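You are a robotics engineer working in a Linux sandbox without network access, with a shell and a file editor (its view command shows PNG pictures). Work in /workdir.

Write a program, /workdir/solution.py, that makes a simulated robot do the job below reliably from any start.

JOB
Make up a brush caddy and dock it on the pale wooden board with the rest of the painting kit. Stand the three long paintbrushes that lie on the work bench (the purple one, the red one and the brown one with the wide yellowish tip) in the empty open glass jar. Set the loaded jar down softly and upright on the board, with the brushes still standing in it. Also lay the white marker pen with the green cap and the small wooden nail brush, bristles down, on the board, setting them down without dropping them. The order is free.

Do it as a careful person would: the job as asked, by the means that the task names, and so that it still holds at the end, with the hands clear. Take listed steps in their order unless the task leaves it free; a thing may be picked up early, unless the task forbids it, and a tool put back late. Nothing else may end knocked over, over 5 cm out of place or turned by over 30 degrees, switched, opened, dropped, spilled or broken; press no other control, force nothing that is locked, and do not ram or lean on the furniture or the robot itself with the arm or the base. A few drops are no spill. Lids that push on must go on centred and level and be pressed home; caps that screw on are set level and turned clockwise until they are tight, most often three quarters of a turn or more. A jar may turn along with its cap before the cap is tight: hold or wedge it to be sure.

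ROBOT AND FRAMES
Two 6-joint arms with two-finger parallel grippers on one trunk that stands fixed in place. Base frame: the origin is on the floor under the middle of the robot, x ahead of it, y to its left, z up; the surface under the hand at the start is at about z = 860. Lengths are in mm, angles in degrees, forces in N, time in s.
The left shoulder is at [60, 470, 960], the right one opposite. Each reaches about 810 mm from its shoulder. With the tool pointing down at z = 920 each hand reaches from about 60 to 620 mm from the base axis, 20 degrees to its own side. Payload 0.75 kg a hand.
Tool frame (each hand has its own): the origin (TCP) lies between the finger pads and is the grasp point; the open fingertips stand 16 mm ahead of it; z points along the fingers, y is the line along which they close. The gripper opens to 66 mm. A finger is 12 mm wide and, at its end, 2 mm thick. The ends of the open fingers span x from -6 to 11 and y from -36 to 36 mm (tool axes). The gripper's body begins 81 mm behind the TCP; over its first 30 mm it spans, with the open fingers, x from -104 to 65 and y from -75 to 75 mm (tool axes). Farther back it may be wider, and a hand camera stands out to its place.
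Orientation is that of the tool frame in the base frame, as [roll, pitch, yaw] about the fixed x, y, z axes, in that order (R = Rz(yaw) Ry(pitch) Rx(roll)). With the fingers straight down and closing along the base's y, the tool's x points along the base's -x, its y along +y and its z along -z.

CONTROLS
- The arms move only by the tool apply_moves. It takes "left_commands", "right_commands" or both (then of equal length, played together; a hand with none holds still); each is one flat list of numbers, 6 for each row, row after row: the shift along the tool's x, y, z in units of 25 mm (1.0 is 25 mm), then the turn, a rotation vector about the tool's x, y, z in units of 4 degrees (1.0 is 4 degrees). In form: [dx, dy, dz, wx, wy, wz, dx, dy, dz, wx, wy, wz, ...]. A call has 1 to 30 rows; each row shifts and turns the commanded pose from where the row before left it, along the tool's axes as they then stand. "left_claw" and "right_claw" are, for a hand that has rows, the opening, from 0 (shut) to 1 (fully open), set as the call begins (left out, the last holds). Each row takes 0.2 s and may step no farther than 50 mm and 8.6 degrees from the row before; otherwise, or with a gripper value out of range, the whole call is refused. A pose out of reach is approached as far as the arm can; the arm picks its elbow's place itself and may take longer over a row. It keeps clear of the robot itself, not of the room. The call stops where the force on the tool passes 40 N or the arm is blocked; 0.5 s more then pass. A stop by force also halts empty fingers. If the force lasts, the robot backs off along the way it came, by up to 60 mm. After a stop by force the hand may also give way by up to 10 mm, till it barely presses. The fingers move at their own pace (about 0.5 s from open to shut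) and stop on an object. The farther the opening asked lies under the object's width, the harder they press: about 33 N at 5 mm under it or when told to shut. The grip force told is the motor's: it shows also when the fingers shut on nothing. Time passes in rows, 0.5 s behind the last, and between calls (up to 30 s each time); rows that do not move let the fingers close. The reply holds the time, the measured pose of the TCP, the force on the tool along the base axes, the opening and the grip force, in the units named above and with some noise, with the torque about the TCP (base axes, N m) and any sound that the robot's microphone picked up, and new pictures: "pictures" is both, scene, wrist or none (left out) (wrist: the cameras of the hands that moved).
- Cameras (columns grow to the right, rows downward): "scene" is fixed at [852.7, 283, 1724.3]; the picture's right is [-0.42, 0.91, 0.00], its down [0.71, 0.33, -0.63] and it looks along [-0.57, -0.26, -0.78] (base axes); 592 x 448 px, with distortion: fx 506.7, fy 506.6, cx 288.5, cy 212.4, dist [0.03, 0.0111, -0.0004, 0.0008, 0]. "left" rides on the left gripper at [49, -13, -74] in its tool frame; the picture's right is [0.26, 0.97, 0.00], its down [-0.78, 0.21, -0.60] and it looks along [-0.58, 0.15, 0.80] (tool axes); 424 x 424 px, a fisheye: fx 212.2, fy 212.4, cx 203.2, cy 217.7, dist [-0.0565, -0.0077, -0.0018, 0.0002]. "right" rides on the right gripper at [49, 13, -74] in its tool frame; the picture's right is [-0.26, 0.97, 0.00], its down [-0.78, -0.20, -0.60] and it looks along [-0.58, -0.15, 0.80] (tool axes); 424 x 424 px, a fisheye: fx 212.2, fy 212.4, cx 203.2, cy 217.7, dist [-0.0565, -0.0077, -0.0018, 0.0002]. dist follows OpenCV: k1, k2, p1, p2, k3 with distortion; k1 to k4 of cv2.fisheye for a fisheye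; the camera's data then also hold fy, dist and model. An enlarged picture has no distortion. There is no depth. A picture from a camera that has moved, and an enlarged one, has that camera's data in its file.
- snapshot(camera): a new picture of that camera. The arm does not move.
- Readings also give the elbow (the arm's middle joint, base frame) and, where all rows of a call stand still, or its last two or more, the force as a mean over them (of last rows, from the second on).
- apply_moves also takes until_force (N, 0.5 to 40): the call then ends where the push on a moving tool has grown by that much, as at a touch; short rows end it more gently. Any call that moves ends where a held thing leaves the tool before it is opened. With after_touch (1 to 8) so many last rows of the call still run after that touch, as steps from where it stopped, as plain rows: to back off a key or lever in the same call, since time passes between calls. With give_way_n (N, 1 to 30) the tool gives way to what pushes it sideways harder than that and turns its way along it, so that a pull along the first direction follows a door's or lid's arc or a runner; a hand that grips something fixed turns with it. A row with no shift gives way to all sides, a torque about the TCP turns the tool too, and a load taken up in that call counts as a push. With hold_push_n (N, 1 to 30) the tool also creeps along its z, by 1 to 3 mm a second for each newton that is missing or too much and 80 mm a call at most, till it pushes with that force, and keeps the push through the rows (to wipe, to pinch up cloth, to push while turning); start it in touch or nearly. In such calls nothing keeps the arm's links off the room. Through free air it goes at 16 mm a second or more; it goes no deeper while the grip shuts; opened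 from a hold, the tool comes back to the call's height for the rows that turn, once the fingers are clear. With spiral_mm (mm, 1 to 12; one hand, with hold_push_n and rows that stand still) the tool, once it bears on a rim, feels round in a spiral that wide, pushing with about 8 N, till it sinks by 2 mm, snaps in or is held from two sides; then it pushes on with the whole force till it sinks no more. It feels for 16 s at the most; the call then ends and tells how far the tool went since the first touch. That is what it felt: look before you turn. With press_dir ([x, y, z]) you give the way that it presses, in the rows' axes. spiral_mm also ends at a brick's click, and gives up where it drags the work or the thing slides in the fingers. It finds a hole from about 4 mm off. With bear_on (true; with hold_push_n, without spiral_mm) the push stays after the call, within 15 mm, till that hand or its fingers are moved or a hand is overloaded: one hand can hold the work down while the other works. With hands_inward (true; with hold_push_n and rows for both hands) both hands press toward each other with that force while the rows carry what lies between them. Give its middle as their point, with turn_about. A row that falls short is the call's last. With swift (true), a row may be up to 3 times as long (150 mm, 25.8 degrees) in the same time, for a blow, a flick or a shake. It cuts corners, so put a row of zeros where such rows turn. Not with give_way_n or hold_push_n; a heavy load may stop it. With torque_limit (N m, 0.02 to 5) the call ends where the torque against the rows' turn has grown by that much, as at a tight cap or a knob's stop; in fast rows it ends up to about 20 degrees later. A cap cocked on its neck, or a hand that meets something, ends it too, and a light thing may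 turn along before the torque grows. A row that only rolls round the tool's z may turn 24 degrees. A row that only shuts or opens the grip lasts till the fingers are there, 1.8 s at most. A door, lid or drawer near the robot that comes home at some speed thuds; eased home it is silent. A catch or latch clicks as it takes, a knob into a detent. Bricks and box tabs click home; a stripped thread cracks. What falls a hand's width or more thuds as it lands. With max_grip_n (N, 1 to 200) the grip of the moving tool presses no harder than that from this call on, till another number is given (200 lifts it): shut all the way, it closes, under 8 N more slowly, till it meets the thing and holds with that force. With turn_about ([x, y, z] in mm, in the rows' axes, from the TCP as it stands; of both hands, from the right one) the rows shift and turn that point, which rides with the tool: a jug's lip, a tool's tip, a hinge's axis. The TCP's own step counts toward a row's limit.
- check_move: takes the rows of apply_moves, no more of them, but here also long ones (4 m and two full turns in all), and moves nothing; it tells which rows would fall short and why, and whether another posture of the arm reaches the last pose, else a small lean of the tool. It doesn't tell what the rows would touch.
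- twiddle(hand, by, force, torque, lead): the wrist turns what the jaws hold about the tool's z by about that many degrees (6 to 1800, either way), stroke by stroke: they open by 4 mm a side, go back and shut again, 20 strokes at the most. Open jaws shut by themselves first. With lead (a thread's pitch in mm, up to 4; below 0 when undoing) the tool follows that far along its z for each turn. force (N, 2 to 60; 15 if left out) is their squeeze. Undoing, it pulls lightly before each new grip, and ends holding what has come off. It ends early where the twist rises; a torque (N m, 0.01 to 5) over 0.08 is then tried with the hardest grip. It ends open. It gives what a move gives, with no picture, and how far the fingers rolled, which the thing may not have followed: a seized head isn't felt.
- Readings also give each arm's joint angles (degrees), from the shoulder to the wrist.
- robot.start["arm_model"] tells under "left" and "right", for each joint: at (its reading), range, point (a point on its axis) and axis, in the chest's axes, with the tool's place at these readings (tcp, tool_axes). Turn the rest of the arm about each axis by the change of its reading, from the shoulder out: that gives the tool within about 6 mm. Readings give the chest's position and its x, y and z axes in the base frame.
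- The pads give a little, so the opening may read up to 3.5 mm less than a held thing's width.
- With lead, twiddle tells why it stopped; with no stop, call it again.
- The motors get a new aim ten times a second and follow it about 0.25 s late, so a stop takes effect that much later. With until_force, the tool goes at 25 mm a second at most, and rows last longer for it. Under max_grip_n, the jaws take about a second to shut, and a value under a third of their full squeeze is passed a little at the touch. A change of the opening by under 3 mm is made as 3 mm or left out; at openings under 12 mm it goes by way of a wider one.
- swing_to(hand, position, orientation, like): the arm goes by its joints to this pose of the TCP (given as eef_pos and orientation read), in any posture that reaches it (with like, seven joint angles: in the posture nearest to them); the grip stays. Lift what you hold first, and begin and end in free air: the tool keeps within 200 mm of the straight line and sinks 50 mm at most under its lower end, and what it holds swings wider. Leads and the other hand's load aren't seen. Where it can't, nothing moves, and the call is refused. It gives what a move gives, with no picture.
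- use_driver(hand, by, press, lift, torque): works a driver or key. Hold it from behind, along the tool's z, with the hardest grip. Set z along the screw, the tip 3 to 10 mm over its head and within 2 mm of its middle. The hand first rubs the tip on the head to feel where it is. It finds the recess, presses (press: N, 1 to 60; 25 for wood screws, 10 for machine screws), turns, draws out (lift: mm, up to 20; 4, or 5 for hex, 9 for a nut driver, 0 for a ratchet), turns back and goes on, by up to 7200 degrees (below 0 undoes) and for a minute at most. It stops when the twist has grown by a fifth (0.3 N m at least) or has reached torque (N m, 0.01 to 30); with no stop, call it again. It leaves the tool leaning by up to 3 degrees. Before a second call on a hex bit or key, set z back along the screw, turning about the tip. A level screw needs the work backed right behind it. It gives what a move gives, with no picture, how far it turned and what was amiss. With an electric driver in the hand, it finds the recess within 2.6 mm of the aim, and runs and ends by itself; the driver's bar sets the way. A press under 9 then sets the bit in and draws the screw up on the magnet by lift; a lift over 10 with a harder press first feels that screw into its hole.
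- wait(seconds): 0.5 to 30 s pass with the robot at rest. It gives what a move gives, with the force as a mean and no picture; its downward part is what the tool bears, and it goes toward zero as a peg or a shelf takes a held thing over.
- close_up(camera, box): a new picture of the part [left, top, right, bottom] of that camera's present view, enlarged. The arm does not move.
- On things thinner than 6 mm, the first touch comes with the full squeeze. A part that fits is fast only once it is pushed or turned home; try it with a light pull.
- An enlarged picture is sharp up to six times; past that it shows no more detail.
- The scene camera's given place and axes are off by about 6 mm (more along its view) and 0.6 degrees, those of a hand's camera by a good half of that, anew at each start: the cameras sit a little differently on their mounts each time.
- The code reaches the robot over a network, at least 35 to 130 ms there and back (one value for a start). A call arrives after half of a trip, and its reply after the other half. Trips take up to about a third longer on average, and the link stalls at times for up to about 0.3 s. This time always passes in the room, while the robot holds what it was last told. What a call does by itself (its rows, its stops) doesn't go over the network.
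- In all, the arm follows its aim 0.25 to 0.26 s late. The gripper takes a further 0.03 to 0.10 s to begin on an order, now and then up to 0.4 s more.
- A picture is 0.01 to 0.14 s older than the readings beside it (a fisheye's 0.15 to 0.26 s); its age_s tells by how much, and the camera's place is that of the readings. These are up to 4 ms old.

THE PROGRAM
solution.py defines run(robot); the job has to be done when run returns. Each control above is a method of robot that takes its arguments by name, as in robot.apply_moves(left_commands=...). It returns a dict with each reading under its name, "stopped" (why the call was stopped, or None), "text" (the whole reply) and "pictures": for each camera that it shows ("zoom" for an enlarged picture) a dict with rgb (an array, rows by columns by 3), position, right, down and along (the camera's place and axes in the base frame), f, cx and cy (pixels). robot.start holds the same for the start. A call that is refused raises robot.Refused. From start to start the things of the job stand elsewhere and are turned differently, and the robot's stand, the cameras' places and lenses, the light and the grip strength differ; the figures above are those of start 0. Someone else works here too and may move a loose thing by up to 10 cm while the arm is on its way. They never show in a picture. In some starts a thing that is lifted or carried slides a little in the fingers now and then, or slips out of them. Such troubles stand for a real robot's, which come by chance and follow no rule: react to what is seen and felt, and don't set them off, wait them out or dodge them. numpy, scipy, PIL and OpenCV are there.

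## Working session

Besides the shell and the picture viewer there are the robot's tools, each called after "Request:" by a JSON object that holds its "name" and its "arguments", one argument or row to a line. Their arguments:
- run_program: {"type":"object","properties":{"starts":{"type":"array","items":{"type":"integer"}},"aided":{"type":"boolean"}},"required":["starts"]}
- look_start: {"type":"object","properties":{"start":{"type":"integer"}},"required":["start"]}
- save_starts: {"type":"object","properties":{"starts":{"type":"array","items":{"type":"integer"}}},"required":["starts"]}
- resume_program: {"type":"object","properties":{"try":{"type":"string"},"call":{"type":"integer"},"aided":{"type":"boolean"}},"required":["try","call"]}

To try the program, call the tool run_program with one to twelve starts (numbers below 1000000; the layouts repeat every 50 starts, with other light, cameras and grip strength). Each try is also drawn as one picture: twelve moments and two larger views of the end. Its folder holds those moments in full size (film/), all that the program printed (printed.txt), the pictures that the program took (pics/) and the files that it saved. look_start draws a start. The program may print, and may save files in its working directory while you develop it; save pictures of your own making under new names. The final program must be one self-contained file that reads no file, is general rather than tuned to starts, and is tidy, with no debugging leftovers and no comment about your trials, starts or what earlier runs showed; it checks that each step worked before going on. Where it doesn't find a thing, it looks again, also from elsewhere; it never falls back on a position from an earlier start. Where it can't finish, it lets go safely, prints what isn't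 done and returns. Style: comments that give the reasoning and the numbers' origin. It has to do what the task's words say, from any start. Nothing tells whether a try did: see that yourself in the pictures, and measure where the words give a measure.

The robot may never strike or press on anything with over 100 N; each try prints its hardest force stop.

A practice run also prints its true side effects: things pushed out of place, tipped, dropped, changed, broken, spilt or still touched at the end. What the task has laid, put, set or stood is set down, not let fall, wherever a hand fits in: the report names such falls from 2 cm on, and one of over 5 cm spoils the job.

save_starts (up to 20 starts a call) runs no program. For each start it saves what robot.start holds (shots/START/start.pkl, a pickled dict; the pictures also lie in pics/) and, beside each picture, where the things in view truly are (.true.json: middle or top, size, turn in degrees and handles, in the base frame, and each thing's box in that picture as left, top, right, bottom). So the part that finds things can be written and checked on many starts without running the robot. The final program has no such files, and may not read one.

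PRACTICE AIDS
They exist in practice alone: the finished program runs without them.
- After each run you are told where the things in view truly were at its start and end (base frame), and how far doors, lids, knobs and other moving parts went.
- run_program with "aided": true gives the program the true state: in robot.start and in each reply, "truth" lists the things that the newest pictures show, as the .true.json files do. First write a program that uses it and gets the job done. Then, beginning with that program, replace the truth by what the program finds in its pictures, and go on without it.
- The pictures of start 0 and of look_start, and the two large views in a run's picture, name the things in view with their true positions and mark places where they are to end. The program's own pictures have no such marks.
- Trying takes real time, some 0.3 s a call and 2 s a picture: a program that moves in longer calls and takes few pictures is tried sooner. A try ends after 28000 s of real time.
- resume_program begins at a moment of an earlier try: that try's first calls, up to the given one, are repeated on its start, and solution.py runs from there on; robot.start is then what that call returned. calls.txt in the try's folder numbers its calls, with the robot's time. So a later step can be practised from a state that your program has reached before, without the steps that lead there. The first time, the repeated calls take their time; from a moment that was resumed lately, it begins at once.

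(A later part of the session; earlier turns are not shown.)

Request:
{"name": "run_program", "arguments": {
  "starts": [151,252,356,460,561,663,764,866,967,1068,1169,1270],
  "aided": true
}}

```text
start 151: the program ran to its end; ended at 289 s after 184 calls; force stops 0; side effects: none; picture: runs/023_start151/film.png
truly, at the start (base frame, mm): purple flat brush middle [452.0, 245.0, 865.0], turned 85.0 degrees; open empty jar middle [540.0, -60.0, 903.0], turned -56.0 degrees; red flat brush middle [382.0, 264.0, 865.0], turned 86.0 degrees; wide bristle brush middle [463.0, -273.0, 865.0], turned 92.0 degrees; birch painting panel middle [378.0, 19.0, 869.0], turned 0.0 degrees; marker pen middle [332.0, 220.0, 869.0], turned -82.0 degrees; nail brush middle [341.0, -208.0, 877.0], turned -148.0 degrees
truly, at the end (base frame, mm): purple flat brush middle [441.0, 13.0, 976.0], turned -1.0 degrees; open empty jar middle [421.0, 0.0, 921.0], turned -35.0 degrees; red flat brush middle [433.0, 5.0, 972.0], turned -8.0 degrees; wide bristle brush middle [443.0, 2.0, 969.0], turned 10.0 degrees; birch painting panel middle [378.0, 21.0, 869.0], turned 0.0 degrees; marker pen middle [377.0, 58.0, 887.0], turned -3.0 degrees; nail brush middle [334.0, 1.0, 895.0], turned -141.0 degrees; weighing dish middle [450.0, 540.0, 875.0], turned -90.0 degrees; pestle middle [407.0, 729.0, 954.0], turned -34.0 degrees; mortar middle [436.0, 710.0, 905.0], turned -60.0 degrees; recipe card middle [380.0, -780.0, 860.0], its own corners [[338.0, -719.0, 860.0], [347.0, -846.0, 860.0], [422.0, -841.0, 860.0], [413.0, -714.0, 860.0]], 100% lying open; batch stamp middle [530.0, -720.0, 899.0], turned -90.0 degrees
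OK calls 185 cpu 29 inset [15, 2, 11] apart [10, 14, 15] | 116 tip at [ 1. 16. 15.]; 146 tip at [ 1. 16. 17.]

start 252: the program ran to its end; ended at 314 s after 186 calls; force stops 0; side effects: none; picture: runs/023_start252/film.png
truly, at the start (base frame, mm): purple flat brush middle [390.0, 170.0, 865.0], turned -90.0 degrees; open empty jar middle [430.0, -33.0, 903.0], turned 177.0 degrees; red flat brush middle [314.0, 240.0, 865.0], turned 107.0 degrees; wide bristle brush middle [446.0, -183.0, 865.0], turned 90.0 degrees; birch painting panel middle [283.0, -49.0, 869.0], turned -104.0 degrees; marker pen middle [259.0, 87.0, 869.0], turned -172.0 degrees; nail brush middle [311.0, -335.0, 877.0], turned 175.0 degrees; red pigment jar middle [582.0, -183.0, 917.0], turned -90.0 degrees; red-stained jar lid middle [547.0, -88.0, 865.0], turned 90.0 degrees; lilac tissue middle [549.0, -303.0, 860.0], its own corners [[527.0, -226.0, 860.0], [476.0, -335.0, 860.0], [571.0, -379.0, 860.0], [622.0, -271.0, 860.0]], 100% lying open; pencil middle [571.0, -242.0, 863.0], turned 157.0 degrees; violet pigment jar middle [620.0, -108.0, 917.0], turned -90.0 degrees; white tissue middle [547.0, -324.0, 861.0], its own corners [[518.0, -250.0, 861.0], [477.0, -362.0, 860.0], [575.0, -398.0, 860.0], [616.0, -286.0, 862.0]], 100% lying open; dried dye root middle [662.0, -238.0, 952.0], turned -119.0 degrees; pigment spoon middle [550.0, 175.0, 867.0], turned 5.0 degrees; ochre pigment jar middle [643.0, -228.0, 918.0], turned -90.0 degrees
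truly, at the end (base frame, mm): purple flat brush middle [334.0, 7.0, 975.0], turned 11.0 degrees; open empty jar middle [315.0, -8.0, 921.0], turned 175.0 degrees; red flat brush middle [329.0, -4.0, 970.0], turned 4.0 degrees; wide bristle brush middle [336.0, -13.0, 970.0], turned -2.0 degrees; birch painting panel middle [282.0, -48.0, 869.0], turned -104.0 degrees; marker pen middle [243.0, -44.0, 887.0], turned -103.0 degrees; nail brush middle [290.0, -90.0, 895.0], turned -64.0 degrees; weighing dish middle [350.0, 490.0, 875.0], turned -90.0 degrees; porcelain muller middle [485.0, 510.0, 911.0], turned -90.0 degrees; white tissue middle [547.0, -324.0, 861.0], its own corners [[518.0, -250.0, 861.0], [477.0, -362.0, 860.0], [575.0, -398.0, 860.0], [616.0, -286.0, 862.0]], 100% lying open; granite grinding slab middle [565.0, 335.0, 870.0], turned -87.0 degrees; lilac tissue middle [549.0, -303.0, 860.0], its own corners [[527.0, -226.0, 860.0], [476.0, -335.0, 860.0], [571.0, -379.0, 860.0], [622.0, -271.0, 860.0]], 100% lying open; recipe card middle [280.0, -830.0, 860.0], its own corners [[238.0, -769.0, 860.0], [246.0, -896.0, 860.0], [322.0, -891.0, 860.0], [313.0, -764.0, 860.0]], 100% lying open
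truly, parts that move: right hot plate heat dial turns from 210 (shut) to 0 (open) degrees: 210 at the start, 210 to 210 on the way, 210 at the end
OK calls 187 cpu 42 inset [16, 7, 9] apart [6, 18, 13] | ~40 red flat b [ 6 58  0]; 41 the red brush is not where it was

start 356: the program ran to its end; ended at 296 s after 181 calls; force stops 0; side effects: none; picture: runs/023_start356/film.png
truly, at the start (base frame, mm): purple flat brush middle [428.0, 353.0, 865.0], turned 95.0 degrees; open empty jar middle [447.0, 108.0, 903.0], turned -108.0 degrees; red flat brush middle [350.0, 270.0, 865.0], turned -90.0 degrees; wide bristle brush middle [466.0, -112.0, 865.0], turned -63.0 degrees; birch painting panel middle [298.0, 34.0, 869.0], turned -80.0 degrees; marker pen middle [302.0, 226.0, 869.0], turned -100.0 degrees; nail brush middle [326.0, -177.0, 877.0], turned -24.0 degrees; batch stamp middle [480.0, -670.0, 899.0], turned -90.0 degrees; recipe card middle [330.0, -730.0, 860.0], its own corners [[288.0, -669.0, 860.0], [297.0, -796.0, 860.0], [372.0, -791.0, 860.0], [363.0, -664.0, 860.0]], 100% lying open; pigment spoon middle [600.0, 275.0, 867.0], turned 5.0 degrees; navy jar lid middle [634.0, 131.0, 865.0], turned -90.0 degrees
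truly, at the end (base frame, mm): purple flat brush middle [337.0, 91.0, 973.0], turned 10.0 degrees; open empty jar middle [314.0, 85.0, 921.0], turned -108.0 degrees; red flat brush middle [330.0, 99.0, 968.0], turned 15.0 degrees; wide bristle brush middle [335.0, 80.0, 972.0], turned 14.0 degrees; birch painting panel middle [300.0, 34.0, 869.0], turned -80.0 degrees; marker pen middle [259.0, 21.0, 887.0], turned 100.0 degrees; nail brush middle [319.0, 3.0, 895.0], turned 142.0 degrees; weighing dish middle [400.0, 590.0, 875.0], turned -90.0 degrees; recipe card middle [330.0, -730.0, 860.0], its own corners [[288.0, -669.0, 860.0], [297.0, -796.0, 860.0], [372.0, -791.0, 860.0], [363.0, -664.0, 860.0]], 100% lying open; pestle middle [357.0, 779.0, 954.0], turned -34.0 degrees; porcelain muller middle [535.0, 610.0, 911.0], turned -90.0 degrees; mortar middle [386.0, 760.0, 905.0], turned -60.0 degrees; granite grinding slab middle [615.0, 435.0, 870.0], turned -87.0 degrees
OK calls 182 cpu 29 inset [13, 11, 9] apart [5, 21, 13] | 84 tip at [-6. 13.  6.]; 112 tip at [-6. 18.  7.]; 141 tip at [  1. -15.  16.]; ~154 open empty [0 9 0]; 164 regrip 52

start 460: the program ran to its end; ended at 288 s after 182 calls; force stops 0; side effects: none; picture: runs/023_start460/film.png
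truly, at the start (base frame, mm): purple flat brush middle [467.0, 246.0, 865.0], turned -91.0 degrees; open empty jar middle [498.0, -40.0, 903.0], turned -166.0 degrees; red flat brush middle [269.0, 285.0, 865.0], turned 104.0 degrees; wide bristle brush middle [477.0, -313.0, 865.0], turned 97.0 degrees; birch painting panel middle [341.0, -89.0, 869.0], turned 88.0 degrees; marker pen middle [394.0, 226.0, 869.0], turned -102.0 degrees; nail brush middle [277.0, -244.0, 877.0], turned 10.0 degrees; red pigment jar middle [632.0, -133.0, 917.0], turned -90.0 degrees; red-stained jar lid middle [597.0, -37.0, 865.0], turned 90.0 degrees; navy jar lid middle [634.0, 81.0, 865.0], turned -90.0 degrees; lilac tissue middle [599.0, -253.0, 860.0], its own corners [[577.0, -176.0, 860.0], [526.0, -284.0, 860.0], [621.0, -329.0, 860.0], [672.0, -221.0, 860.0]], 100% lying open
truly, at the end (base frame, mm): purple flat brush middle [362.0, -65.0, 976.0], turned -62.0 degrees; open empty jar middle [363.0, -41.0, 921.0], turned -166.0 degrees; red flat brush middle [374.0, -40.0, 973.0], turned -31.0 degrees; wide bristle brush middle [385.0, -41.0, 970.0], turned 6.0 degrees; birch painting panel middle [340.0, -88.0, 869.0], turned 88.0 degrees; marker pen middle [293.0, -89.0, 887.0], turned 86.0 degrees; nail brush middle [353.0, -128.0, 895.0], turned -51.0 degrees; recipe card middle [330.0, -780.0, 860.0], its own corners [[288.0, -719.0, 860.0], [297.0, -846.0, 860.0], [372.0, -841.0, 860.0], [363.0, -714.0, 860.0]], 100% lying open; granite grinding slab middle [615.0, 385.0, 870.0], turned -87.0 degrees
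OK calls 183 cpu 28 inset [6, 7, 9] apart [13, 25, 17] | 145 tip at [-3.  9.  7.]

start 561: the program ran to its end; ended at 307 s after 177 calls; force stops 0; side effects: none; picture: runs/023_start561/film.png
truly, at the start (base frame, mm): purple flat brush middle [488.0, 199.0, 865.0], turned 77.0 degrees; open empty jar middle [538.0, -27.0, 903.0], turned 67.0 degrees; red flat brush middle [394.0, 253.0, 865.0], turned 96.0 degrees; wide bristle brush middle [536.0, -219.0, 865.0], turned 92.0 degrees; birch painting panel middle [364.0, -118.0, 869.0], turned -99.0 degrees; marker pen middle [321.0, 215.0, 869.0], turned -67.0 degrees; nail brush middle [343.0, -347.0, 877.0], turned 142.0 degrees
truly, at the end (base frame, mm): purple flat brush middle [416.0, -80.0, 973.0], turned -23.0 degrees; open empty jar middle [393.0, -73.0, 921.0], turned 65.0 degrees; red flat brush middle [414.0, -69.0, 968.0], turned -17.0 degrees; wide bristle brush middle [408.0, -89.0, 972.0], turned -18.0 degrees; birch painting panel middle [364.0, -118.0, 869.0], turned -99.0 degrees; marker pen middle [317.0, -111.0, 887.0], turned 82.0 degrees; nail brush middle [372.0, -157.0, 895.0], turned -61.0 degrees; weighing dish middle [450.0, 490.0, 875.0], turned -90.0 degrees; pestle middle [407.0, 679.0, 954.0], turned -34.0 degrees; mortar middle [436.0, 660.0, 905.0], turned -60.0 degrees; porcelain muller middle [585.0, 510.0, 911.0], turned -90.0 degrees
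OK calls 178 cpu 34 inset [7, 9, 7] apart [13, 27, 15] |

start 663: the program ran to its end; ended at 341 s after 226 calls; force stops 0; side effects: none; picture: runs/023_start663/film.png
truly, at the start (base frame, mm): purple flat brush middle [590.0, 203.0, 865.0], turned 5.0 degrees; open empty jar middle [552.0, 59.0, 903.0], turned -39.0 degrees; red flat brush middle [425.0, 397.0, 865.0], turned 155.0 degrees; wide bristle brush middle [495.0, -194.0, 865.0], turned -74.0 degrees; birch painting panel middle [421.0, 34.0, 869.0], turned 94.0 degrees; marker pen middle [308.0, 286.0, 869.0], turned 88.0 degrees; nail brush middle [384.0, -244.0, 877.0], turned 23.0 degrees
truly, at the end (base frame, mm): purple flat brush middle [682.0, 212.0, 865.0], turned 5.0 degrees; open empty jar middle [552.0, 59.0, 903.0], turned -39.0 degrees; red flat brush middle [570.0, 50.0, 949.0], turned -18.0 degrees; wide bristle brush middle [495.0, -194.0, 865.0], turned -74.0 degrees; birch painting panel middle [421.0, 34.0, 869.0], turned 94.0 degrees; marker pen middle [308.0, 286.0, 869.0], turned 88.0 degrees; nail brush middle [384.0, -244.0, 877.0], turned 23.0 degrees; recipe card middle [380.0, -730.0, 860.0], its own corners [[338.0, -669.0, 860.0], [347.0, -796.0, 860.0], [422.0, -791.0, 860.0], [413.0, -664.0, 860.0]], 100% lying open; batch stamp middle [530.0, -670.0, 899.0], turned -90.0 degrees
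truly, parts that move: right hot plate heat dial turns from 210 (shut) to 0 (open) degrees: 210 at the start, 210 to 210 on the way, 210 at the end
BAD ['purple brush', 'red brush', 'brown brush', 'marker', 'nail brush', 'jar'] calls 227 cpu 57 inset [-237, -213, -100] apart [30, 30, 30] | ~121 purple fla [62  6  0]; ~122 purple fla [30  3  0]; 124 the purple brush is not where it was; 147 the brown brush is not where it was; 154 the brown brush is not where it was; 161 the purple brush is not where it was; 168 the brown brush is not where it was; 175 the purple brush is not where it was; 183 the brown brush is not where it was

start 764: the program ran to its end; ended at 326 s after 206 calls; force stops 0; side effects: none; picture: runs/023_start764/film.png
truly, at the start (base frame, mm): purple flat brush middle [431.0, 308.0, 865.0], turned 120.0 degrees; open empty jar middle [531.0, 97.0, 903.0], turned -40.0 degrees; red flat brush middle [350.0, 220.0, 865.0], turned -90.0 degrees; wide bristle brush middle [496.0, -259.0, 865.0], turned -100.0 degrees; birch painting panel middle [324.0, -35.0, 869.0], turned -103.0 degrees; marker pen middle [290.0, 229.0, 869.0], turned -72.0 degrees; nail brush middle [343.0, -224.0, 877.0], turned 94.0 degrees; red-stained jar lid middle [597.0, -38.0, 865.0], turned 90.0 degrees; red pigment jar middle [632.0, -133.0, 917.0], turned -90.0 degrees; violet pigment jar middle [670.0, -58.0, 917.0], turned -90.0 degrees
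truly, at the end (base frame, mm): purple flat brush middle [380.0, 7.0, 972.0], turned 2.0 degrees; open empty jar middle [357.0, 6.0, 921.0], turned -50.0 degrees; red flat brush middle [375.0, 17.0, 968.0], turned 5.0 degrees; wide bristle brush middle [376.0, -4.0, 971.0], turned -4.0 degrees; birch painting panel middle [328.0, -37.0, 869.0], turned -104.0 degrees; marker pen middle [285.0, -28.0, 887.0], turned -102.0 degrees; nail brush middle [336.0, -75.0, 895.0], turned 117.0 degrees; weighing dish middle [400.0, 540.0, 875.0], turned -90.0 degrees; mortar middle [386.0, 710.0, 905.0], turned -60.0 degrees; porcelain muller middle [535.0, 560.0, 911.0], turned -90.0 degrees; recipe card middle [330.0, -780.0, 860.0], its own corners [[288.0, -719.0, 860.0], [296.0, -846.0, 860.0], [372.0, -841.0, 860.0], [363.0, -714.0, 860.0]], 100% lying open; batch stamp middle [480.0, -720.0, 899.0], turned -90.0 degrees; granite grinding slab middle [615.0, 385.0, 870.0], turned -87.0 degrees
OK calls 207 cpu 36 inset [9, 8, 8] apart [12, 21, 12] | 132 regrip 54; 193 regrip 54

start 866: the program ran to its end; ended at 288 s after 182 calls; force stops 0; side effects: none; picture: runs/023_start866/film.png
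truly, at the start (base frame, mm): purple flat brush middle [465.0, 391.0, 865.0], turned -85.0 degrees; open empty jar middle [474.0, 17.0, 903.0], turned 165.0 degrees; red flat brush middle [348.0, 323.0, 865.0], turned -63.0 degrees; wide bristle brush middle [356.0, -148.0, 865.0], turned 0.0 degrees; birch painting panel middle [297.0, 55.0, 869.0], turned 100.0 degrees; marker pen middle [269.0, 347.0, 869.0], turned 89.0 degrees; nail brush middle [299.0, -199.0, 877.0], turned 179.0 degrees; red pigment jar middle [632.0, -83.0, 917.0], turned -90.0 degrees; red-stained jar lid middle [597.0, 12.0, 865.0], turned 90.0 degrees; pigment spoon middle [600.0, 275.0, 867.0], turned 5.0 degrees; lilac tissue middle [599.0, -203.0, 860.0], its own corners [[577.0, -126.0, 860.0], [526.0, -235.0, 860.0], [621.0, -279.0, 860.0], [672.0, -171.0, 860.0]], 100% lying open; navy jar lid middle [634.0, 131.0, 865.0], turned -90.0 degrees; white tissue middle [597.0, -224.0, 861.0], its own corners [[568.0, -150.0, 861.0], [527.0, -262.0, 860.0], [625.0, -298.0, 860.0], [666.0, -186.0, 862.0]], 100% lying open; pencil middle [621.0, -142.0, 863.0], turned 157.0 degrees
truly, at the end (base frame, mm): purple flat brush middle [337.0, 107.0, 973.0], turned -3.0 degrees; open empty jar middle [314.0, 109.0, 921.0], turned 165.0 degrees; red flat brush middle [333.0, 117.0, 968.0], turned 0.0 degrees; wide bristle brush middle [332.0, 97.0, 971.0], turned -9.0 degrees; birch painting panel middle [292.0, 55.0, 869.0], turned 100.0 degrees; marker pen middle [252.0, 62.0, 887.0], turned 99.0 degrees; nail brush middle [320.0, 22.0, 895.0], turned -43.0 degrees; weighing dish middle [400.0, 590.0, 875.0], turned -90.0 degrees; recipe card middle [330.0, -730.0, 860.0], its own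 corners [[288.0, -669.0, 860.0], [296.0, -796.0, 860.0], [372.0, -791.0, 860.0], [363.0, -664.0, 860.0]], 100% lying open; pestle middle [357.0, 779.0, 954.0], turned -34.0 degrees; batch stamp middle [480.0, -670.0, 899.0], turned -90.0 degrees; porcelain muller middle [535.0, 610.0, 911.0], turned -90.0 degrees; mortar middle [386.0, 760.0, 905.0], turned -60.0 degrees; granite grinding slab middle [615.0, 435.0, 870.0], turned -87.0 degrees
truly, parts that move: right hot plate heat dial turns from 210 (shut) to 0 (open) degrees: 210 at the start, 210 to 210 on the way, 210 at the end
OK calls 183 cpu 30 inset [8, 5, 0] apart [14, 27, 15] |

start 967: the program ran to its end; ended at 338 s after 214 calls; force stops 0; side effects: none; picture: runs/023_start967/film.png
truly, at the start (base frame, mm): purple flat brush middle [464.0, 356.0, 865.0], turned -84.0 degrees; open empty jar middle [565.0, 146.0, 903.0], turned 93.0 degrees; red flat brush middle [419.0, 185.0, 865.0], turned -176.0 degrees; wide bristle brush middle [507.0, -86.0, 865.0], turned -95.0 degrees; birch painting panel middle [352.0, 18.0, 869.0], turned -90.0 degrees; marker pen middle [307.0, 322.0, 869.0], turned 103.0 degrees; nail brush middle [375.0, -326.0, 877.0], turned -145.0 degrees; recipe card middle [380.0, -730.0, 860.0], its own corners [[338.0, -669.0, 860.0], [347.0, -796.0, 860.0], [422.0, -791.0, 860.0], [413.0, -664.0, 860.0]], 100% lying open; batch stamp middle [530.0, -670.0, 899.0], turned -90.0 degrees
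truly, at the end (base frame, mm): purple flat brush middle [399.0, 63.0, 973.0], turned -1.0 degrees; open empty jar middle [375.0, 65.0, 921.0], turned 92.0 degrees; red flat brush middle [394.0, 73.0, 968.0], turned 3.0 degrees; wide bristle brush middle [395.0, 54.0, 973.0], turned 3.0 degrees; birch painting panel middle [353.0, 18.0, 869.0], turned -91.0 degrees; marker pen middle [309.0, 19.0, 887.0], turned 88.0 degrees; nail brush middle [369.0, -19.0, 895.0], turned -53.0 degrees; weighing dish middle [450.0, 590.0, 875.0], turned -90.0 degrees; recipe card middle [380.0, -730.0, 860.0], its own corners [[338.0, -669.0, 860.0], [347.0, -796.0, 860.0], [422.0, -791.0, 860.0], [413.0, -664.0, 860.0]], 100% lying open; pestle middle [407.0, 779.0, 954.0], turned -34.0 degrees; mortar middle [436.0, 760.0, 905.0], turned -60.0 degrees; batch stamp middle [530.0, -670.0, 899.0], turned -90.0 degrees; porcelain muller middle [585.0, 610.0, 911.0], turned -90.0 degrees
truly, parts that move: right hot plate heat dial turns from 210 (shut) to 0 (open) degrees: 210 at the start, 210 to 210 on the way, 210 at the end
OK calls 215 cpu 34 inset [10, 9, 9] apart [13, 22, 12] |

start 1068: the program ran to its end; ended at 308 s after 188 calls; force stops 0; side effects: none; picture: runs/023_start1068/film.png
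truly, at the start (base frame, mm): purple flat brush middle [432.0, 239.0, 865.0], turned -90.0 degrees; open empty jar middle [526.0, 18.0, 903.0], turned -40.0 degrees; red flat brush middle [352.0, 273.0, 865.0], turned 77.0 degrees; wide bristle brush middle [439.0, -319.0, 865.0], turned -93.0 degrees; birch painting panel middle [341.0, -95.0, 869.0], turned -141.0 degrees; marker pen middle [325.0, 110.0, 869.0], turned -28.0 degrees; nail brush middle [299.0, -278.0, 877.0], turned -77.0 degrees; red-stained jar lid middle [597.0, -88.0, 865.0], turned 90.0 degrees; red pigment jar middle [632.0, -183.0, 917.0], turned -90.0 degrees; pigment spoon middle [600.0, 175.0, 867.0], turned 5.0 degrees
truly, at the end (base frame, mm): purple flat brush middle [417.0, -68.0, 974.0], turned 17.0 degrees; open empty jar middle [397.0, -82.0, 921.0], turned -40.0 degrees; red flat brush middle [418.0, -78.0, 966.0], turned 11.0 degrees; wide bristle brush middle [419.0, -88.0, 971.0], turned 7.0 degrees; birch painting panel middle [340.0, -93.0, 869.0], turned -141.0 degrees; marker pen middle [315.0, -64.0, 887.0], turned 42.0 degrees; nail brush middle [325.0, -134.0, 895.0], turned 78.0 degrees; weighing dish middle [400.0, 490.0, 875.0], turned -90.0 degrees; pestle middle [357.0, 679.0, 954.0], turned -34.0 degrees; mortar middle [386.0, 660.0, 905.0], turned -60.0 degrees; porcelain muller middle [535.0, 510.0, 911.0], turned -90.0 degrees
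truly, parts that move: right hot plate heat dial turns from 210 (shut) to 0 (open) degrees: 210 at the start, 210 to 210 on the way, 210 at the end
OK calls 189 cpu 34 inset [14, 3, 4] apart [12, 26, 17] | 38 touch marker foot 876; ~66 purple fla [ 24 -48   0]; ~67 purple fla [ 16 -31   0]; 67 the purple brush is not where it was

start 1169: the program ran to its end; ended at 279 s after 174 calls; force stops 0; side effects: none; picture: runs/023_start1169/film.png
truly, at the start (base frame, mm): purple flat brush middle [385.0, 185.0, 865.0], turned 121.0 degrees; open empty jar middle [452.0, -59.0, 903.0], turned -167.0 degrees; red flat brush middle [298.0, 207.0, 865.0], turned 93.0 degrees; wide bristle brush middle [416.0, -301.0, 865.0], turned 77.0 degrees; birch painting panel middle [256.0, -48.0, 869.0], turned -73.0 degrees; marker pen middle [229.0, 199.0, 869.0], turned 109.0 degrees; nail brush middle [307.0, -359.0, 877.0], turned -167.0 degrees; red-stained jar lid middle [547.0, -87.0, 865.0], turned 90.0 degrees; red pigment jar middle [582.0, -183.0, 917.0], turned -90.0 degrees; pigment spoon middle [550.0, 175.0, 867.0], turned 5.0 degrees; navy jar lid middle [584.0, 31.0, 865.0], turned -90.0 degrees; violet pigment jar middle [620.0, -108.0, 917.0], turned -90.0 degrees; pencil middle [571.0, -242.0, 863.0], turned 157.0 degrees; lilac tissue middle [549.0, -303.0, 860.0], its own corners [[527.0, -226.0, 860.0], [476.0, -334.0, 860.0], [571.0, -379.0, 860.0], [622.0, -271.0, 860.0]], 100% lying open; white tissue middle [547.0, -324.0, 861.0], its own corners [[518.0, -250.0, 861.0], [477.0, -362.0, 860.0], [575.0, -398.0, 860.0], [616.0, -286.0, 862.0]], 100% lying open; dried dye root middle [656.0, -233.0, 951.0], turned -115.0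 degrees
truly, at the end (base frame, mm): purple flat brush middle [313.0, -82.0, 974.0], turned -15.0 degrees; open empty jar middle [289.0, -87.0, 921.0], turned -168.0 degrees; red flat brush middle [301.0, -68.0, 971.0], turned 16.0 degrees; wide bristle brush middle [310.0, -93.0, 969.0], turned -13.0 degrees; birch painting panel middle [257.0, -48.0, 869.0], turned -73.0 degrees; marker pen middle [209.0, -61.0, 887.0], turned 113.0 degrees; nail brush middle [259.0, -11.0, 895.0], turned -117.0 degrees; weighing dish middle [350.0, 490.0, 875.0], turned -90.0 degrees; pestle middle [307.0, 679.0, 954.0], turned -34.0 degrees; mortar middle [336.0, 660.0, 905.0], turned -60.0 degrees; porcelain muller middle [485.0, 510.0, 911.0], turned -90.0 degrees; white tissue middle [547.0, -324.0, 861.0], its own corners [[518.0, -250.0, 861.0], [477.0, -362.0, 860.0], [575.0, -398.0, 860.0], [616.0, -286.0, 862.0]], 100% lying open; granite grinding slab middle [565.0, 335.0, 870.0], turned -87.0 degrees; lilac tissue middle [549.0, -303.0, 860.0], its own corners [[527.0, -226.0, 860.0], [476.0, -334.0, 860.0], [571.0, -379.0, 860.0], [622.0, -271.0, 860.0]], 100% lying open; batch stamp middle [430.0, -770.0, 899.0], turned -90.0 degrees; dish of linseed oil middle [595.0, 515.0, 875.0], turned -90.0 degrees
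truly, parts that move: right hot plate heat dial turns from 210 (shut) to 0 (open) degrees: 210 at the start, 210 to 210 on the way, 210 at the end
OK calls 175 cpu 30 inset [0, 11, 10] apart [13, 21, 14] |

start 1270: the program ran to its end; ended at 310 s after 194 calls; force stops 0; side effects: none; picture: runs/023_start1270/film.png
truly, at the start (base frame, mm): purple flat brush middle [481.0, 146.0, 865.0], turned -83.0 degrees; open empty jar middle [548.0, -59.0, 903.0], turned 22.0 degrees; red flat brush middle [434.0, 188.0, 865.0], turned 89.0 degrees; wide bristle brush middle [441.0, -309.0, 865.0], turned 13.0 degrees; birch painting panel middle [392.0, -86.0, 869.0], turned 90.0 degrees; marker pen middle [335.0, 200.0, 869.0], turned 139.0 degrees; nail brush middle [333.0, -389.0, 877.0], turned 21.0 degrees
truly, at the end (base frame, mm): purple flat brush middle [437.0, -35.0, 975.0], turned -22.0 degrees; open empty jar middle [414.0, -36.0, 921.0], turned 22.0 degrees; red flat brush middle [426.0, -39.0, 971.0], turned -24.0 degrees; wide bristle brush middle [433.0, -46.0, 970.0], turned -20.0 degrees; birch painting panel middle [391.0, -82.0, 869.0], turned 89.0 degrees; marker pen middle [347.0, -86.0, 887.0], turned -90.0 degrees; nail brush middle [404.0, -120.0, 895.0], turned 129.0 degrees; weighing dish middle [450.0, 490.0, 875.0], turned -90.0 degrees; pestle middle [407.0, 679.0, 954.0], turned -34.0 degrees; mortar middle [436.0, 660.0, 905.0], turned -60.0 degrees
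OK calls 195 cpu 29 inset [10, 9, 9] apart [9, 24, 14] | 177 regrip 54
```

```bash
cd /workdir && head -c 5000 runs/023_start663/trace.txt | cut -c1-150; ls runs/023_start663/pics | head -8
```

```text
1 calibrate 
  5 fit_fingers -> [-2.8 -4.2  0. ] 0.76 
  9 fit_fingers -> [-9.8 -9.8  0. ] 0.63 
11 survey 
  12 inspect -> <board [301.5 305.5 860. ] y67 s0.21 err [-119.5  271.5] -27> 
  13 inspect -> <board [223. 215. 860.] y90 s0.20 err [-198.  181.] -4> 
  14 inspect -> <board [222.5 140.  860. ] y90 s0.19 err [-198.5  106. ] -4> 
  15 inspect -> <jar [ 238.4 -287.   860. ] y0 s0.03 err [-313.6 -346. ] 0> 
  16 inspect -> <jar [ 279.  -309.5  860. ] y0 s0.02 err [-273.  -368.5] 0> 
  17 inspect -> <jar [ 292.5 -269.   860. ] y0 s0.04 err [-259.5 -328. ] 0> 
  18 inspect -> <nail brush [266.5 344.  860. ] y66 s0.43 err [-117.5  588. ] 43> 
  19 inspect -> <nail brush [ 382.5 -231.5  860. ] y23 s0.45 err [-1.5 12.5] 0> 
  20 inspect -> <nail brush [277. 370. 860.] y75 s0.37 err [-107.  614.] 52> 
  21 inspect -> <marker [304.5 281.5 860. ] y87 s0.58 err [-3.5 -4.5] -1> 
  22 inspect -> <purple brush [585.5 209.5 860. ] y6 s0.92 err [-4.5  6.5] 1> 
  23 inspect -> <red brush [421.5 401.5 860. ] y154 s1.10 err [-3.5  4.5] -1> 
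  24 inspect -> <brown brush [446. 126. 860.] y182 s0.89 err [-49. 320.] -104> 
25 search  board
  27 inspect -> <board [236.  537.5 860. ] y90 s-0.00 err [-185.   503.5] -4> 
  30 inspect -> <board [450.  -17.5 860. ] y7 s0.03 err [ 29.  -51.5] -87> 
  33 inspect -> <board [419.5  45.5 860. ] y93 s0.23 err [-1.5 11.5] -1> 
  36 inspect -> <board [419.  39. 860.] y95 s0.18 err [-2.  5.] 1> 
37 search  jar
  39 inspect -> <jar [423.  575.5 860. ] y0 s0.01 err [-129.   516.5] 0> 
  42 inspect -> <jar [501.7  -7.5 860. ] y0 s0.15 err [-50.3 -66.5] 0> 
  45 inspect -> <jar [548.8  64.5 860. ] y0 s0.71 err [-3.2  5.5] 0> 
46 search  nail brush
  48 inspect -> <nail brush [253. 340. 860.] y88 s0.12 err [-131.  584.] 65> 
  51 inspect -> <nail brush [455.  -64.5 860. ] y109 s0.02 err [ 71.  179.5] 86> 
  54 inspect -> <nail brush [462.  99. 860.] y95 s0.10 err [ 78. 343.] 72> 
  57 inspect -> <nail brush [ 386.5 -243.5  860. ] y33 s0.26 err [2.5 0.5] 10> 
58 stand_in_jar   <left red brush az180 t20 r0>
  58 standing -> 0.41 -10 
59 pick   <left red brush az180 t20 r0>
  59 scan -> <red brush [426.5 398.  860. ] y159 s0.87 err [1.5 1. ] 4> 
  60 scan -> <red brush [424.9 399.6 860. ] y158 s0.88 err [-0.1  2.6] 3> 
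  63 touch_down -> True z 876.7 gap 34.0 F [0.9, -0.2, 10.5]
  64 grip -> 8.2 z 876.4
  65 lift -> None gap 8.2
  66 gauging_spot -> [458.8 214.5 860. ] 
  72 touch_down -> True z 984.2 gap 8.2 F [0.7, 1.4, 8.1] ([471.0, 210.0, 956.0], -45.0, 85, [859.0, 1054.0])
  73 gauge -> 2.98 
  79 fit_rim -> <jar [548.8  63.8 860. ] y0 s0.53 err [-3.2  4.8] 0> 
  79 fit_tip -> [-2.9 16.   0. ] 1.00 
  82 fit_rim -> <jar [548.8  64.5 860. ] y0 s0.65 err [-3.2  5.5] 0> 
  82 fit_tip -> [-0.7 -0.1  0. ] 1.00 
  82 aim_at_jar ->  true tip rel rim [-4.1 -6.2  9.7]
83 lower_into_jar   
  86 lower_into_jar -> None [([570.0, 50.0, 949.0], -18.0, 61, [862.0, 1036.0]), ([552.0, 59.0, 903.0], -39.0, 0, [860.0, 946.0])]
88 survey 
  89 inspect -> <board [302. 308. 860.] y66 s0.21 err [-119.  274.] -28> 
  90 inspect -> <board [291. 219. 860.] y90 s0.19 err [-130.  185.] -4> 
  91 inspect -> <board [291.5 261.5 860. ] y89 s0.17 err [-129.5  227.5] -5> 
  92 inspect -> <jar [548.8  64.5 860. ] y0 s0.70 err [-3.2  5.5] 0> 
  93 inspect -> <nail brush [267. 346. 860.] y66 s0.43 err [-117.  590.] 43> 
  94 inspect -> <nail brush [ 382.5 -231.5  860. ] y23 s0.45 err [-1.5 12.5] 0> 
  95 inspect -> <nail brush [277.  369.5 860. ] y75 s0.36 err [-107.   613.5] 52> 
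  95 has_fallen -> False <red brush [ 496.  -183.5  860. ] y287 s0.30 err [ -74.  -233.5] -55>
  95 has_fallen -> False <red brush [ 207.5 -395.5  860. ] y85 s0.08 err [-362.5 -445.5] 103>
  95 has_fallen -> False <red brush [697.   50.5 860. ] y184 s0.04 err [127.    0.5] -158>
96 search  board
  98 inspect -> <board [226.  551.5 860. ] y86 s0.00 err [-195.   517.5] -8> 
  101 inspect -> <board [450.5 -17.  860. ] y7 s0.02 err [ 29.5 -51. ] -87> 
  104 inspect -> <board [419.  46. 860.] y93 s0.23 err [-2. 12.] -1> 
  107 inspect -> <board [420.  39. 860.] y95 s0.19 err [-1.  5.] 1> 
108 search  nail brush
  110 inspect -> <nail brush [397.  118.5 860. ] y0 s0.20 err [ 13.  362.5] -23> 
  113 inspect -> <nail brush [454. -65. 860.] y109 s0.02 err [ 70. 179.] 86> 
  116 inspect -> <nail brush [462.  99. 860.] y95 s0.09 err [ 78. 343.] 72> 
  119 inspect -> <nail brush [ 387.5 -243.5  860. ] y31 s0.23 err [3.5 0.5] 8> 
120 stand_in_jar   <left purple brush az180 t-10 r-20>
  120 standing -> 3.39 -60 
121 pick   <left purple brush az180 t-10 r-20>
   ~121 purple flat brush by [62.  6.  0.] to [652.0, 209.0, 865.0] yaw 5.0 6.0 tilt 1
  121 scan -> <purple brush [619.1 206.  860. ] y9 s0.83 err [-32.9  -3. ] 3> 
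   ~122 purple flat brush by [30.  3.  0.] to [682.0, 212.0, 865.0] yaw 6.0 5.0 tilt 1
  124 scan -> <purple brush [678.5 214.4 860. ] y9 s0.85 err [-3.5  2.4] 4> 
Looking again: the purple brush is not where it was
127 survey 
  128 inspect -> <b
000_left.json
000_left.png
000_right.json
000_right.png
000_scene.json
000_scene.png
003_zoom.json
003_zoom.png
```

```bash
cd /workdir && cat dev/common.py dev/logsheet.py
```

```text
import pickle,json,time,sys,glob
exec(''.join(open(f).read() for f in sorted(glob.glob('/workdir/dev/p[0-6]_*.py'))))
np.set_printoptions(precision=2,suppress=True,linewidth=200)
TN={'purple brush':'purple flat brush','red brush':'red flat brush','brown brush':'wide bristle brush','marker':'marker pen','nail brush':'nail brush','board':'birch painting panel','jar':'open empty jar'}
def load(s): return pickle.load(open(f'/workdir/shots/{s}/start.pkl','rb'))
def true(s,cam='scene'): return {t['name']:t for t in json.load(open(f'/workdir/shots/{s}/pics/000_{cam}.true.json'))['things']}
def rundir(n):
    a,_,b=str(n).partition('.'); return glob.glob('/workdir/runs/%03d_start%s'%(int(a),b or '*'))[0]
def log(n):
    L=pickle.load(open(rundir(n)+'/log.pkl','rb'))
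    for _,r in L:
        for p in (r.get('pictures') or {}).values():
            if p['rgb'].ndim<3: p['rgb']=cv2.imdecode(p['rgb'],1)[:,:,::-1].copy()
    return L
exec(open('/workdir/dev/common.py').read())
# logsheet.py cols run:idx[,idx..] ...
cols=int(sys.argv[1]); ims=[]
for a in sys.argv[2:]:
    run,ix=a.split(':'); L=log(run)
    for i in ix.split(','):
      for k in ([int(i)] if i.lstrip('-').isdigit() else [k for k,(t,r) in enumerate(L) if t==i]):
        t,r=L[k]
        for c,p in (r.get('pictures') or {}).items():
            im=p['rgb'][:,:,::-1].copy(); im=cv2.resize(im,(int(im.shape[1]*424/im.shape[0]),424),interpolation=cv2.INTER_AREA)
            cv2.putText(im,f'{run} {k} {t}',(3,15),0,0.55,(0,255,255),1); ims.append(im)
w=max(i.shape[1] for i in ims); ims=[np.pad(i,((0,0),(0,w-i.shape[1]),(0,0))) for i in ims]
while len(ims)%cols: ims.append(ims[0]*0)
cv2.imwrite('/workdir/view/a.png',np.vstack([np.hstack(ims[i:i+cols]) for i in range(0,len(ims),cols)]))
```

```bash
cd /workdir && python3 dev/logsheet.py 2 23.663:11,19,33,32
```

```text
(no output)
```

View /workdir/view/a.png

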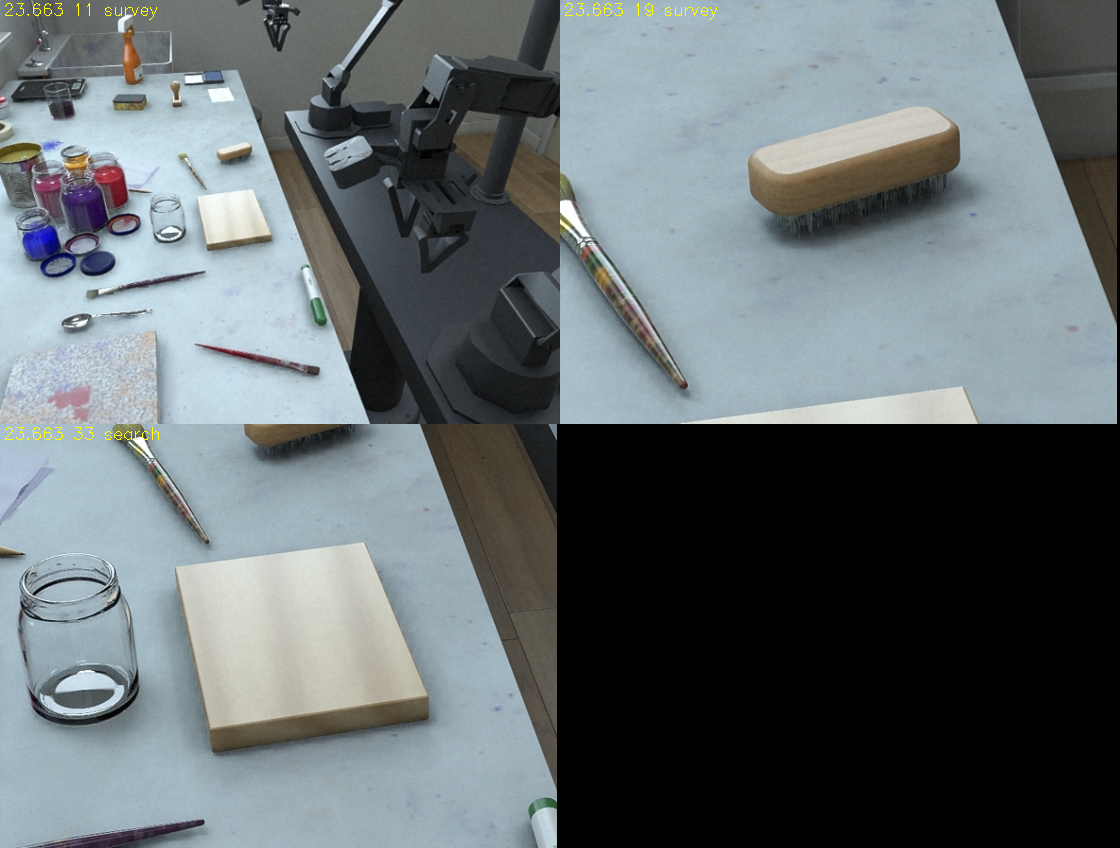

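Request:
{"name": "save_starts", "arguments": {
  "starts": [50,51,52,53,54,55,56,57,58,59,60,61,62,63,64,65,66,67,68,69]
}}

```text
shots/50: start.pkl, pics/000_scene.true.json, pics/000_right.true.json, pics/000_left.true.json
shots/51: start.pkl, pics/000_scene.true.json, pics/000_right.true.json, pics/000_left.true.json
shots/52: start.pkl, pics/000_scene.true.json, pics/000_right.true.json, pics/000_left.true.json
shots/53: start.pkl, pics/000_scene.true.json, pics/000_right.true.json, pics/000_left.true.json
shots/54: start.pkl, pics/000_scene.true.json, pics/000_right.true.json, pics/000_left.true.json
shots/55: start.pkl, pics/000_scene.true.json, pics/000_right.true.json, pics/000_left.true.json
shots/56: start.pkl, pics/000_scene.true.json, pics/000_right.true.json, pics/000_left.true.json
shots/57: start.pkl, pics/000_scene.true.json, pics/000_right.true.json, pics/000_left.true.json
shots/58: start.pkl, pics/000_scene.true.json, pics/000_right.true.json, pics/000_left.true.json
shots/59: start.pkl, pics/000_scene.true.json, pics/000_right.true.json, pics/000_left.true.json
shots/60: start.pkl, pics/000_scene.true.json, pics/000_right.true.json, pics/000_left.true.json
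shots/61: start.pkl, pics/000_scene.true.json, pics/000_right.true.json, pics/000_left.true.json
shots/62: start.pkl, pics/000_scene.true.json, pics/000_right.true.json, pics/000_left.true.json
shots/63: start.pkl, pics/000_scene.true.json, pics/000_right.true.json, pics/000_left.true.json
shots/64: start.pkl, pics/000_scene.true.json, pics/000_right.true.json, pics/000_left.true.json
shots/65: start.pkl, pics/000_scene.true.json, pics/000_right.true.json, pics/000_left.true.json
shots/66: start.pkl, pics/000_scene.true.json, pics/000_right.true.json, pics/000_left.true.json
shots/67: start.pkl, pics/000_scene.true.json, pics/000_right.true.json, pics/000_left.true.json
shots/68: start.pkl, pics/000_scene.true.json, pics/000_right.true.json, pics/000_left.true.json
shots/69: start.pkl, pics/000_scene.true.json, pics/000_right.true.json, pics/000_left.true.json
```

Request:
{"name": "save_starts", "arguments": {
  "starts": [70,71,72,73,74,75,76,77,78,79,80,81,82,83,84,85,86,87,88,663]
}}

```text
shots/70: start.pkl, pics/000_scene.true.json, pics/000_right.true.json, pics/000_left.true.json
shots/71: start.pkl, pics/000_scene.true.json, pics/000_right.true.json, pics/000_left.true.json
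shots/72: start.pkl, pics/000_scene.true.json, pics/000_right.true.json, pics/000_left.true.json
shots/73: start.pkl, pics/000_scene.true.json, pics/000_right.true.json, pics/000_left.true.json
shots/74: start.pkl, pics/000_scene.true.json, pics/000_right.true.json, pics/000_left.true.json
shots/75: start.pkl, pics/000_scene.true.json, pics/000_right.true.json, pics/000_left.true.json
shots/76: start.pkl, pics/000_scene.true.json, pics/000_right.true.json, pics/000_left.true.json
shots/77: start.pkl, pics/000_scene.true.json, pics/000_right.true.json, pics/000_left.true.json
shots/78: start.pkl, pics/000_scene.true.json, pics/000_right.true.json, pics/000_left.true.json
shots/79: start.pkl, pics/000_scene.true.json, pics/000_right.true.json, pics/000_left.true.json
shots/80: start.pkl, pics/000_scene.true.json, pics/000_right.true.json, pics/000_left.true.json
shots/81: start.pkl, pics/000_scene.true.json, pics/000_right.true.json, pics/000_left.true.json
shots/82: start.pkl, pics/000_scene.true.json, pics/000_right.true.json, pics/000_left.true.json
shots/83: start.pkl, pics/000_scene.true.json, pics/000_right.true.json, pics/000_left.true.json
shots/84: start.pkl, pics/000_scene.true.json, pics/000_right.true.json, pics/000_left.true.json
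shots/85: start.pkl, pics/000_scene.true.json, pics/000_right.true.json, pics/000_left.true.json
shots/86: start.pkl, pics/000_scene.true.json, pics/000_right.true.json, pics/000_left.true.json
shots/87: start.pkl, pics/000_scene.true.json, pics/000_right.true.json, pics/000_left.true.json
shots/88: start.pkl, pics/000_scene.true.json, pics/000_right.true.json, pics/000_left.true.json
shots/663: start.pkl, pics/000_scene.true.json, pics/000_right.true.json, pics/000_left.true.json
```

Request:
{"name": "save_starts", "arguments": {
  "starts": [100,101,102,103,104,105,106,107,108,109,110,111,112,113,114,115,116,117,118,119]
}}

```text
shots/100: start.pkl, pics/000_scene.true.json, pics/000_right.true.json, pics/000_left.true.json
shots/101: start.pkl, pics/000_scene.true.json, pics/000_right.true.json, pics/000_left.true.json
shots/102: start.pkl, pics/000_scene.true.json, pics/000_right.true.json, pics/000_left.true.json
shots/103: start.pkl, pics/000_scene.true.json, pics/000_right.true.json, pics/000_left.true.json
shots/104: start.pkl, pics/000_scene.true.json, pics/000_right.true.json, pics/000_left.true.json
shots/105: start.pkl, pics/000_scene.true.json, pics/000_right.true.json, pics/000_left.true.json
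shots/106: start.pkl, pics/000_scene.true.json, pics/000_right.true.json, pics/000_left.true.json
shots/107: start.pkl, pics/000_scene.true.json, pics/000_right.true.json, pics/000_left.true.json
shots/108: start.pkl, pics/000_scene.true.json, pics/000_right.true.json, pics/000_left.true.json
shots/109: start.pkl, pics/000_scene.true.json, pics/000_right.true.json, pics/000_left.true.json
shots/110: start.pkl, pics/000_scene.true.json, pics/000_right.true.json, pics/000_left.true.json
shots/111: start.pkl, pics/000_scene.true.json, pics/000_right.true.json, pics/000_left.true.json
shots/112: start.pkl, pics/000_scene.true.json, pics/000_right.true.json, pics/000_left.true.json
shots/113: start.pkl, pics/000_scene.true.json, pics/000_right.true.json, pics/000_left.true.json
shots/114: start.pkl, pics/000_scene.true.json, pics/000_right.true.json, pics/000_left.true.json
shots/115: start.pkl, pics/000_scene.true.json, pics/000_right.true.json, pics/000_left.true.json
shots/116: start.pkl, pics/000_scene.true.json, pics/000_right.true.json, pics/000_left.true.json
shots/117: start.pkl, pics/000_scene.true.json, pics/000_right.true.json, pics/000_left.true.json
shots/118: start.pkl, pics/000_scene.true.json, pics/000_right.true.json, pics/000_left.true.json
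shots/119: start.pkl, pics/000_scene.true.json, pics/000_right.true.json, pics/000_left.true.json
```

Request:
{"name": "save_starts", "arguments": {
  "starts": [120,121,122,123,124,125,126,127,128,129,130,131,132,133,134,135,136,137,138,139]
}}

```text
shots/120: start.pkl, pics/000_scene.true.json, pics/000_right.true.json, pics/000_left.true.json
shots/121: start.pkl, pics/000_scene.true.json, pics/000_right.true.json, pics/000_left.true.json
shots/122: start.pkl, pics/000_scene.true.json, pics/000_right.true.json, pics/000_left.true.json
shots/123: start.pkl, pics/000_scene.true.json, pics/000_right.true.json, pics/000_left.true.json
shots/124: start.pkl, pics/000_scene.true.json, pics/000_right.true.json, pics/000_left.true.json
shots/125: start.pkl, pics/000_scene.true.json, pics/000_right.true.json, pics/000_left.true.json
shots/126: start.pkl, pics/000_scene.true.json, pics/000_right.true.json, pics/000_left.true.json
shots/127: start.pkl, pics/000_scene.true.json, pics/000_right.true.json, pics/000_left.true.json
shots/128: start.pkl, pics/000_scene.true.json, pics/000_right.true.json, pics/000_left.true.json
shots/129: start.pkl, pics/000_scene.true.json, pics/000_right.true.json, pics/000_left.true.json
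shots/130: start.pkl, pics/000_scene.true.json, pics/000_right.true.json, pics/000_left.true.json
shots/131: start.pkl, pics/000_scene.true.json, pics/000_right.true.json, pics/000_left.true.json
shots/132: start.pkl, pics/000_scene.true.json, pics/000_right.true.json, pics/000_left.true.json
shots/133: start.pkl, pics/000_scene.true.json, pics/000_right.true.json, pics/000_left.true.json
shots/134: start.pkl, pics/000_scene.true.json, pics/000_right.true.json, pics/000_left.true.json
shots/135: start.pkl, pics/000_scene.true.json, pics/000_right.true.json, pics/000_left.true.json
shots/136: start.pkl, pics/000_scene.true.json, pics/000_right.true.json, pics/000_left.true.json
shots/137: start.pkl, pics/000_scene.true.json, pics/000_right.true.json, pics/000_left.true.json
shots/138: start.pkl, pics/000_scene.true.json, pics/000_right.true.json, pics/000_left.true.json
shots/139: start.pkl, pics/000_scene.true.json, pics/000_right.true.json, pics/000_left.true.json
```

Request:
{"name": "save_starts", "arguments": {
  "starts": [150,152,153,154,155,156,157,158,159,160,161,162,163,164,165,166,167,168,169,170]
}}

```text
shots/150: start.pkl, pics/000_scene.true.json, pics/000_right.true.json, pics/000_left.true.json
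shots/152: start.pkl, pics/000_scene.true.json, pics/000_right.true.json, pics/000_left.true.json
shots/153: start.pkl, pics/000_scene.true.json, pics/000_right.true.json, pics/000_left.true.json
shots/154: start.pkl, pics/000_scene.true.json, pics/000_right.true.json, pics/000_left.true.json
shots/155: start.pkl, pics/000_scene.true.json, pics/000_right.true.json, pics/000_left.true.json
shots/156: start.pkl, pics/000_scene.true.json, pics/000_right.true.json, pics/000_left.true.json
shots/157: start.pkl, pics/000_scene.true.json, pics/000_right.true.json, pics/000_left.true.json
shots/158: start.pkl, pics/000_scene.true.json, pics/000_right.true.json, pics/000_left.true.json
shots/159: start.pkl, pics/000_scene.true.json, pics/000_right.true.json, pics/000_left.true.json
shots/160: start.pkl, pics/000_scene.true.json, pics/000_right.true.json, pics/000_left.true.json
shots/161: start.pkl, pics/000_scene.true.json, pics/000_right.true.json, pics/000_left.true.json
shots/162: start.pkl, pics/000_scene.true.json, pics/000_right.true.json, pics/000_left.true.json
shots/163: start.pkl, pics/000_scene.true.json, pics/000_right.true.json, pics/000_left.true.json
shots/164: start.pkl, pics/000_scene.true.json, pics/000_right.true.json, pics/000_left.true.json
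shots/165: start.pkl, pics/000_scene.true.json, pics/000_right.true.json, pics/000_left.true.json
shots/166: start.pkl, pics/000_scene.true.json, pics/000_right.true.json, pics/000_left.true.json
shots/167: start.pkl, pics/000_scene.true.json, pics/000_right.true.json, pics/000_left.true.json
shots/168: start.pkl, pics/000_scene.true.json, pics/000_right.true.json, pics/000_left.true.json
shots/169: start.pkl, pics/000_scene.true.json, pics/000_right.true.json, pics/000_left.true.json
shots/170: start.pkl, pics/000_scene.true.json, pics/000_right.true.json, pics/000_left.true.json
```

Request:
{"name": "save_starts", "arguments": {
  "starts": [171,172,173,174,175,176,177,178,179,180,181,182,183,184,185,186,187,188,189,89]
}}

```text
shots/171: start.pkl, pics/000_scene.true.json, pics/000_right.true.json, pics/000_left.true.json
shots/172: start.pkl, pics/000_scene.true.json, pics/000_right.true.json, pics/000_left.true.json
shots/173: start.pkl, pics/000_scene.true.json, pics/000_right.true.json, pics/000_left.true.json
shots/174: start.pkl, pics/000_scene.true.json, pics/000_right.true.json, pics/000_left.true.json
shots/175: start.pkl, pics/000_scene.true.json, pics/000_right.true.json, pics/000_left.true.json
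shots/176: start.pkl, pics/000_scene.true.json, pics/000_right.true.json, pics/000_left.true.json
shots/177: start.pkl, pics/000_scene.true.json, pics/000_right.true.json, pics/000_left.true.json
shots/178: start.pkl, pics/000_scene.true.json, pics/000_right.true.json, pics/000_left.true.json
shots/179: start.pkl, pics/000_scene.true.json, pics/000_right.true.json, pics/000_left.true.json
shots/180: start.pkl, pics/000_scene.true.json, pics/000_right.true.json, pics/000_left.true.json
shots/181: start.pkl, pics/000_scene.true.json, pics/000_right.true.json, pics/000_left.true.json
shots/182: start.pkl, pics/000_scene.true.json, pics/000_right.true.json, pics/000_left.true.json
shots/183: start.pkl, pics/000_scene.true.json, pics/000_right.true.json, pics/000_left.true.json
shots/184: start.pkl, pics/000_scene.true.json, pics/000_right.true.json, pics/000_left.true.json
shots/185: start.pkl, pics/000_scene.true.json, pics/000_right.true.json, pics/000_left.true.json
shots/186: start.pkl, pics/000_scene.true.json, pics/000_right.true.json, pics/000_left.true.json
shots/187: start.pkl, pics/000_scene.true.json, pics/000_right.true.json, pics/000_left.true.json
shots/188: start.pkl, pics/000_scene.true.json, pics/000_right.true.json, pics/000_left.true.json
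shots/189: start.pkl, pics/000_scene.true.json, pics/000_right.true.json, pics/000_left.true.json
shots/89: start.pkl, pics/000_scene.true.json, pics/000_right.true.json, pics/000_left.true.json
```

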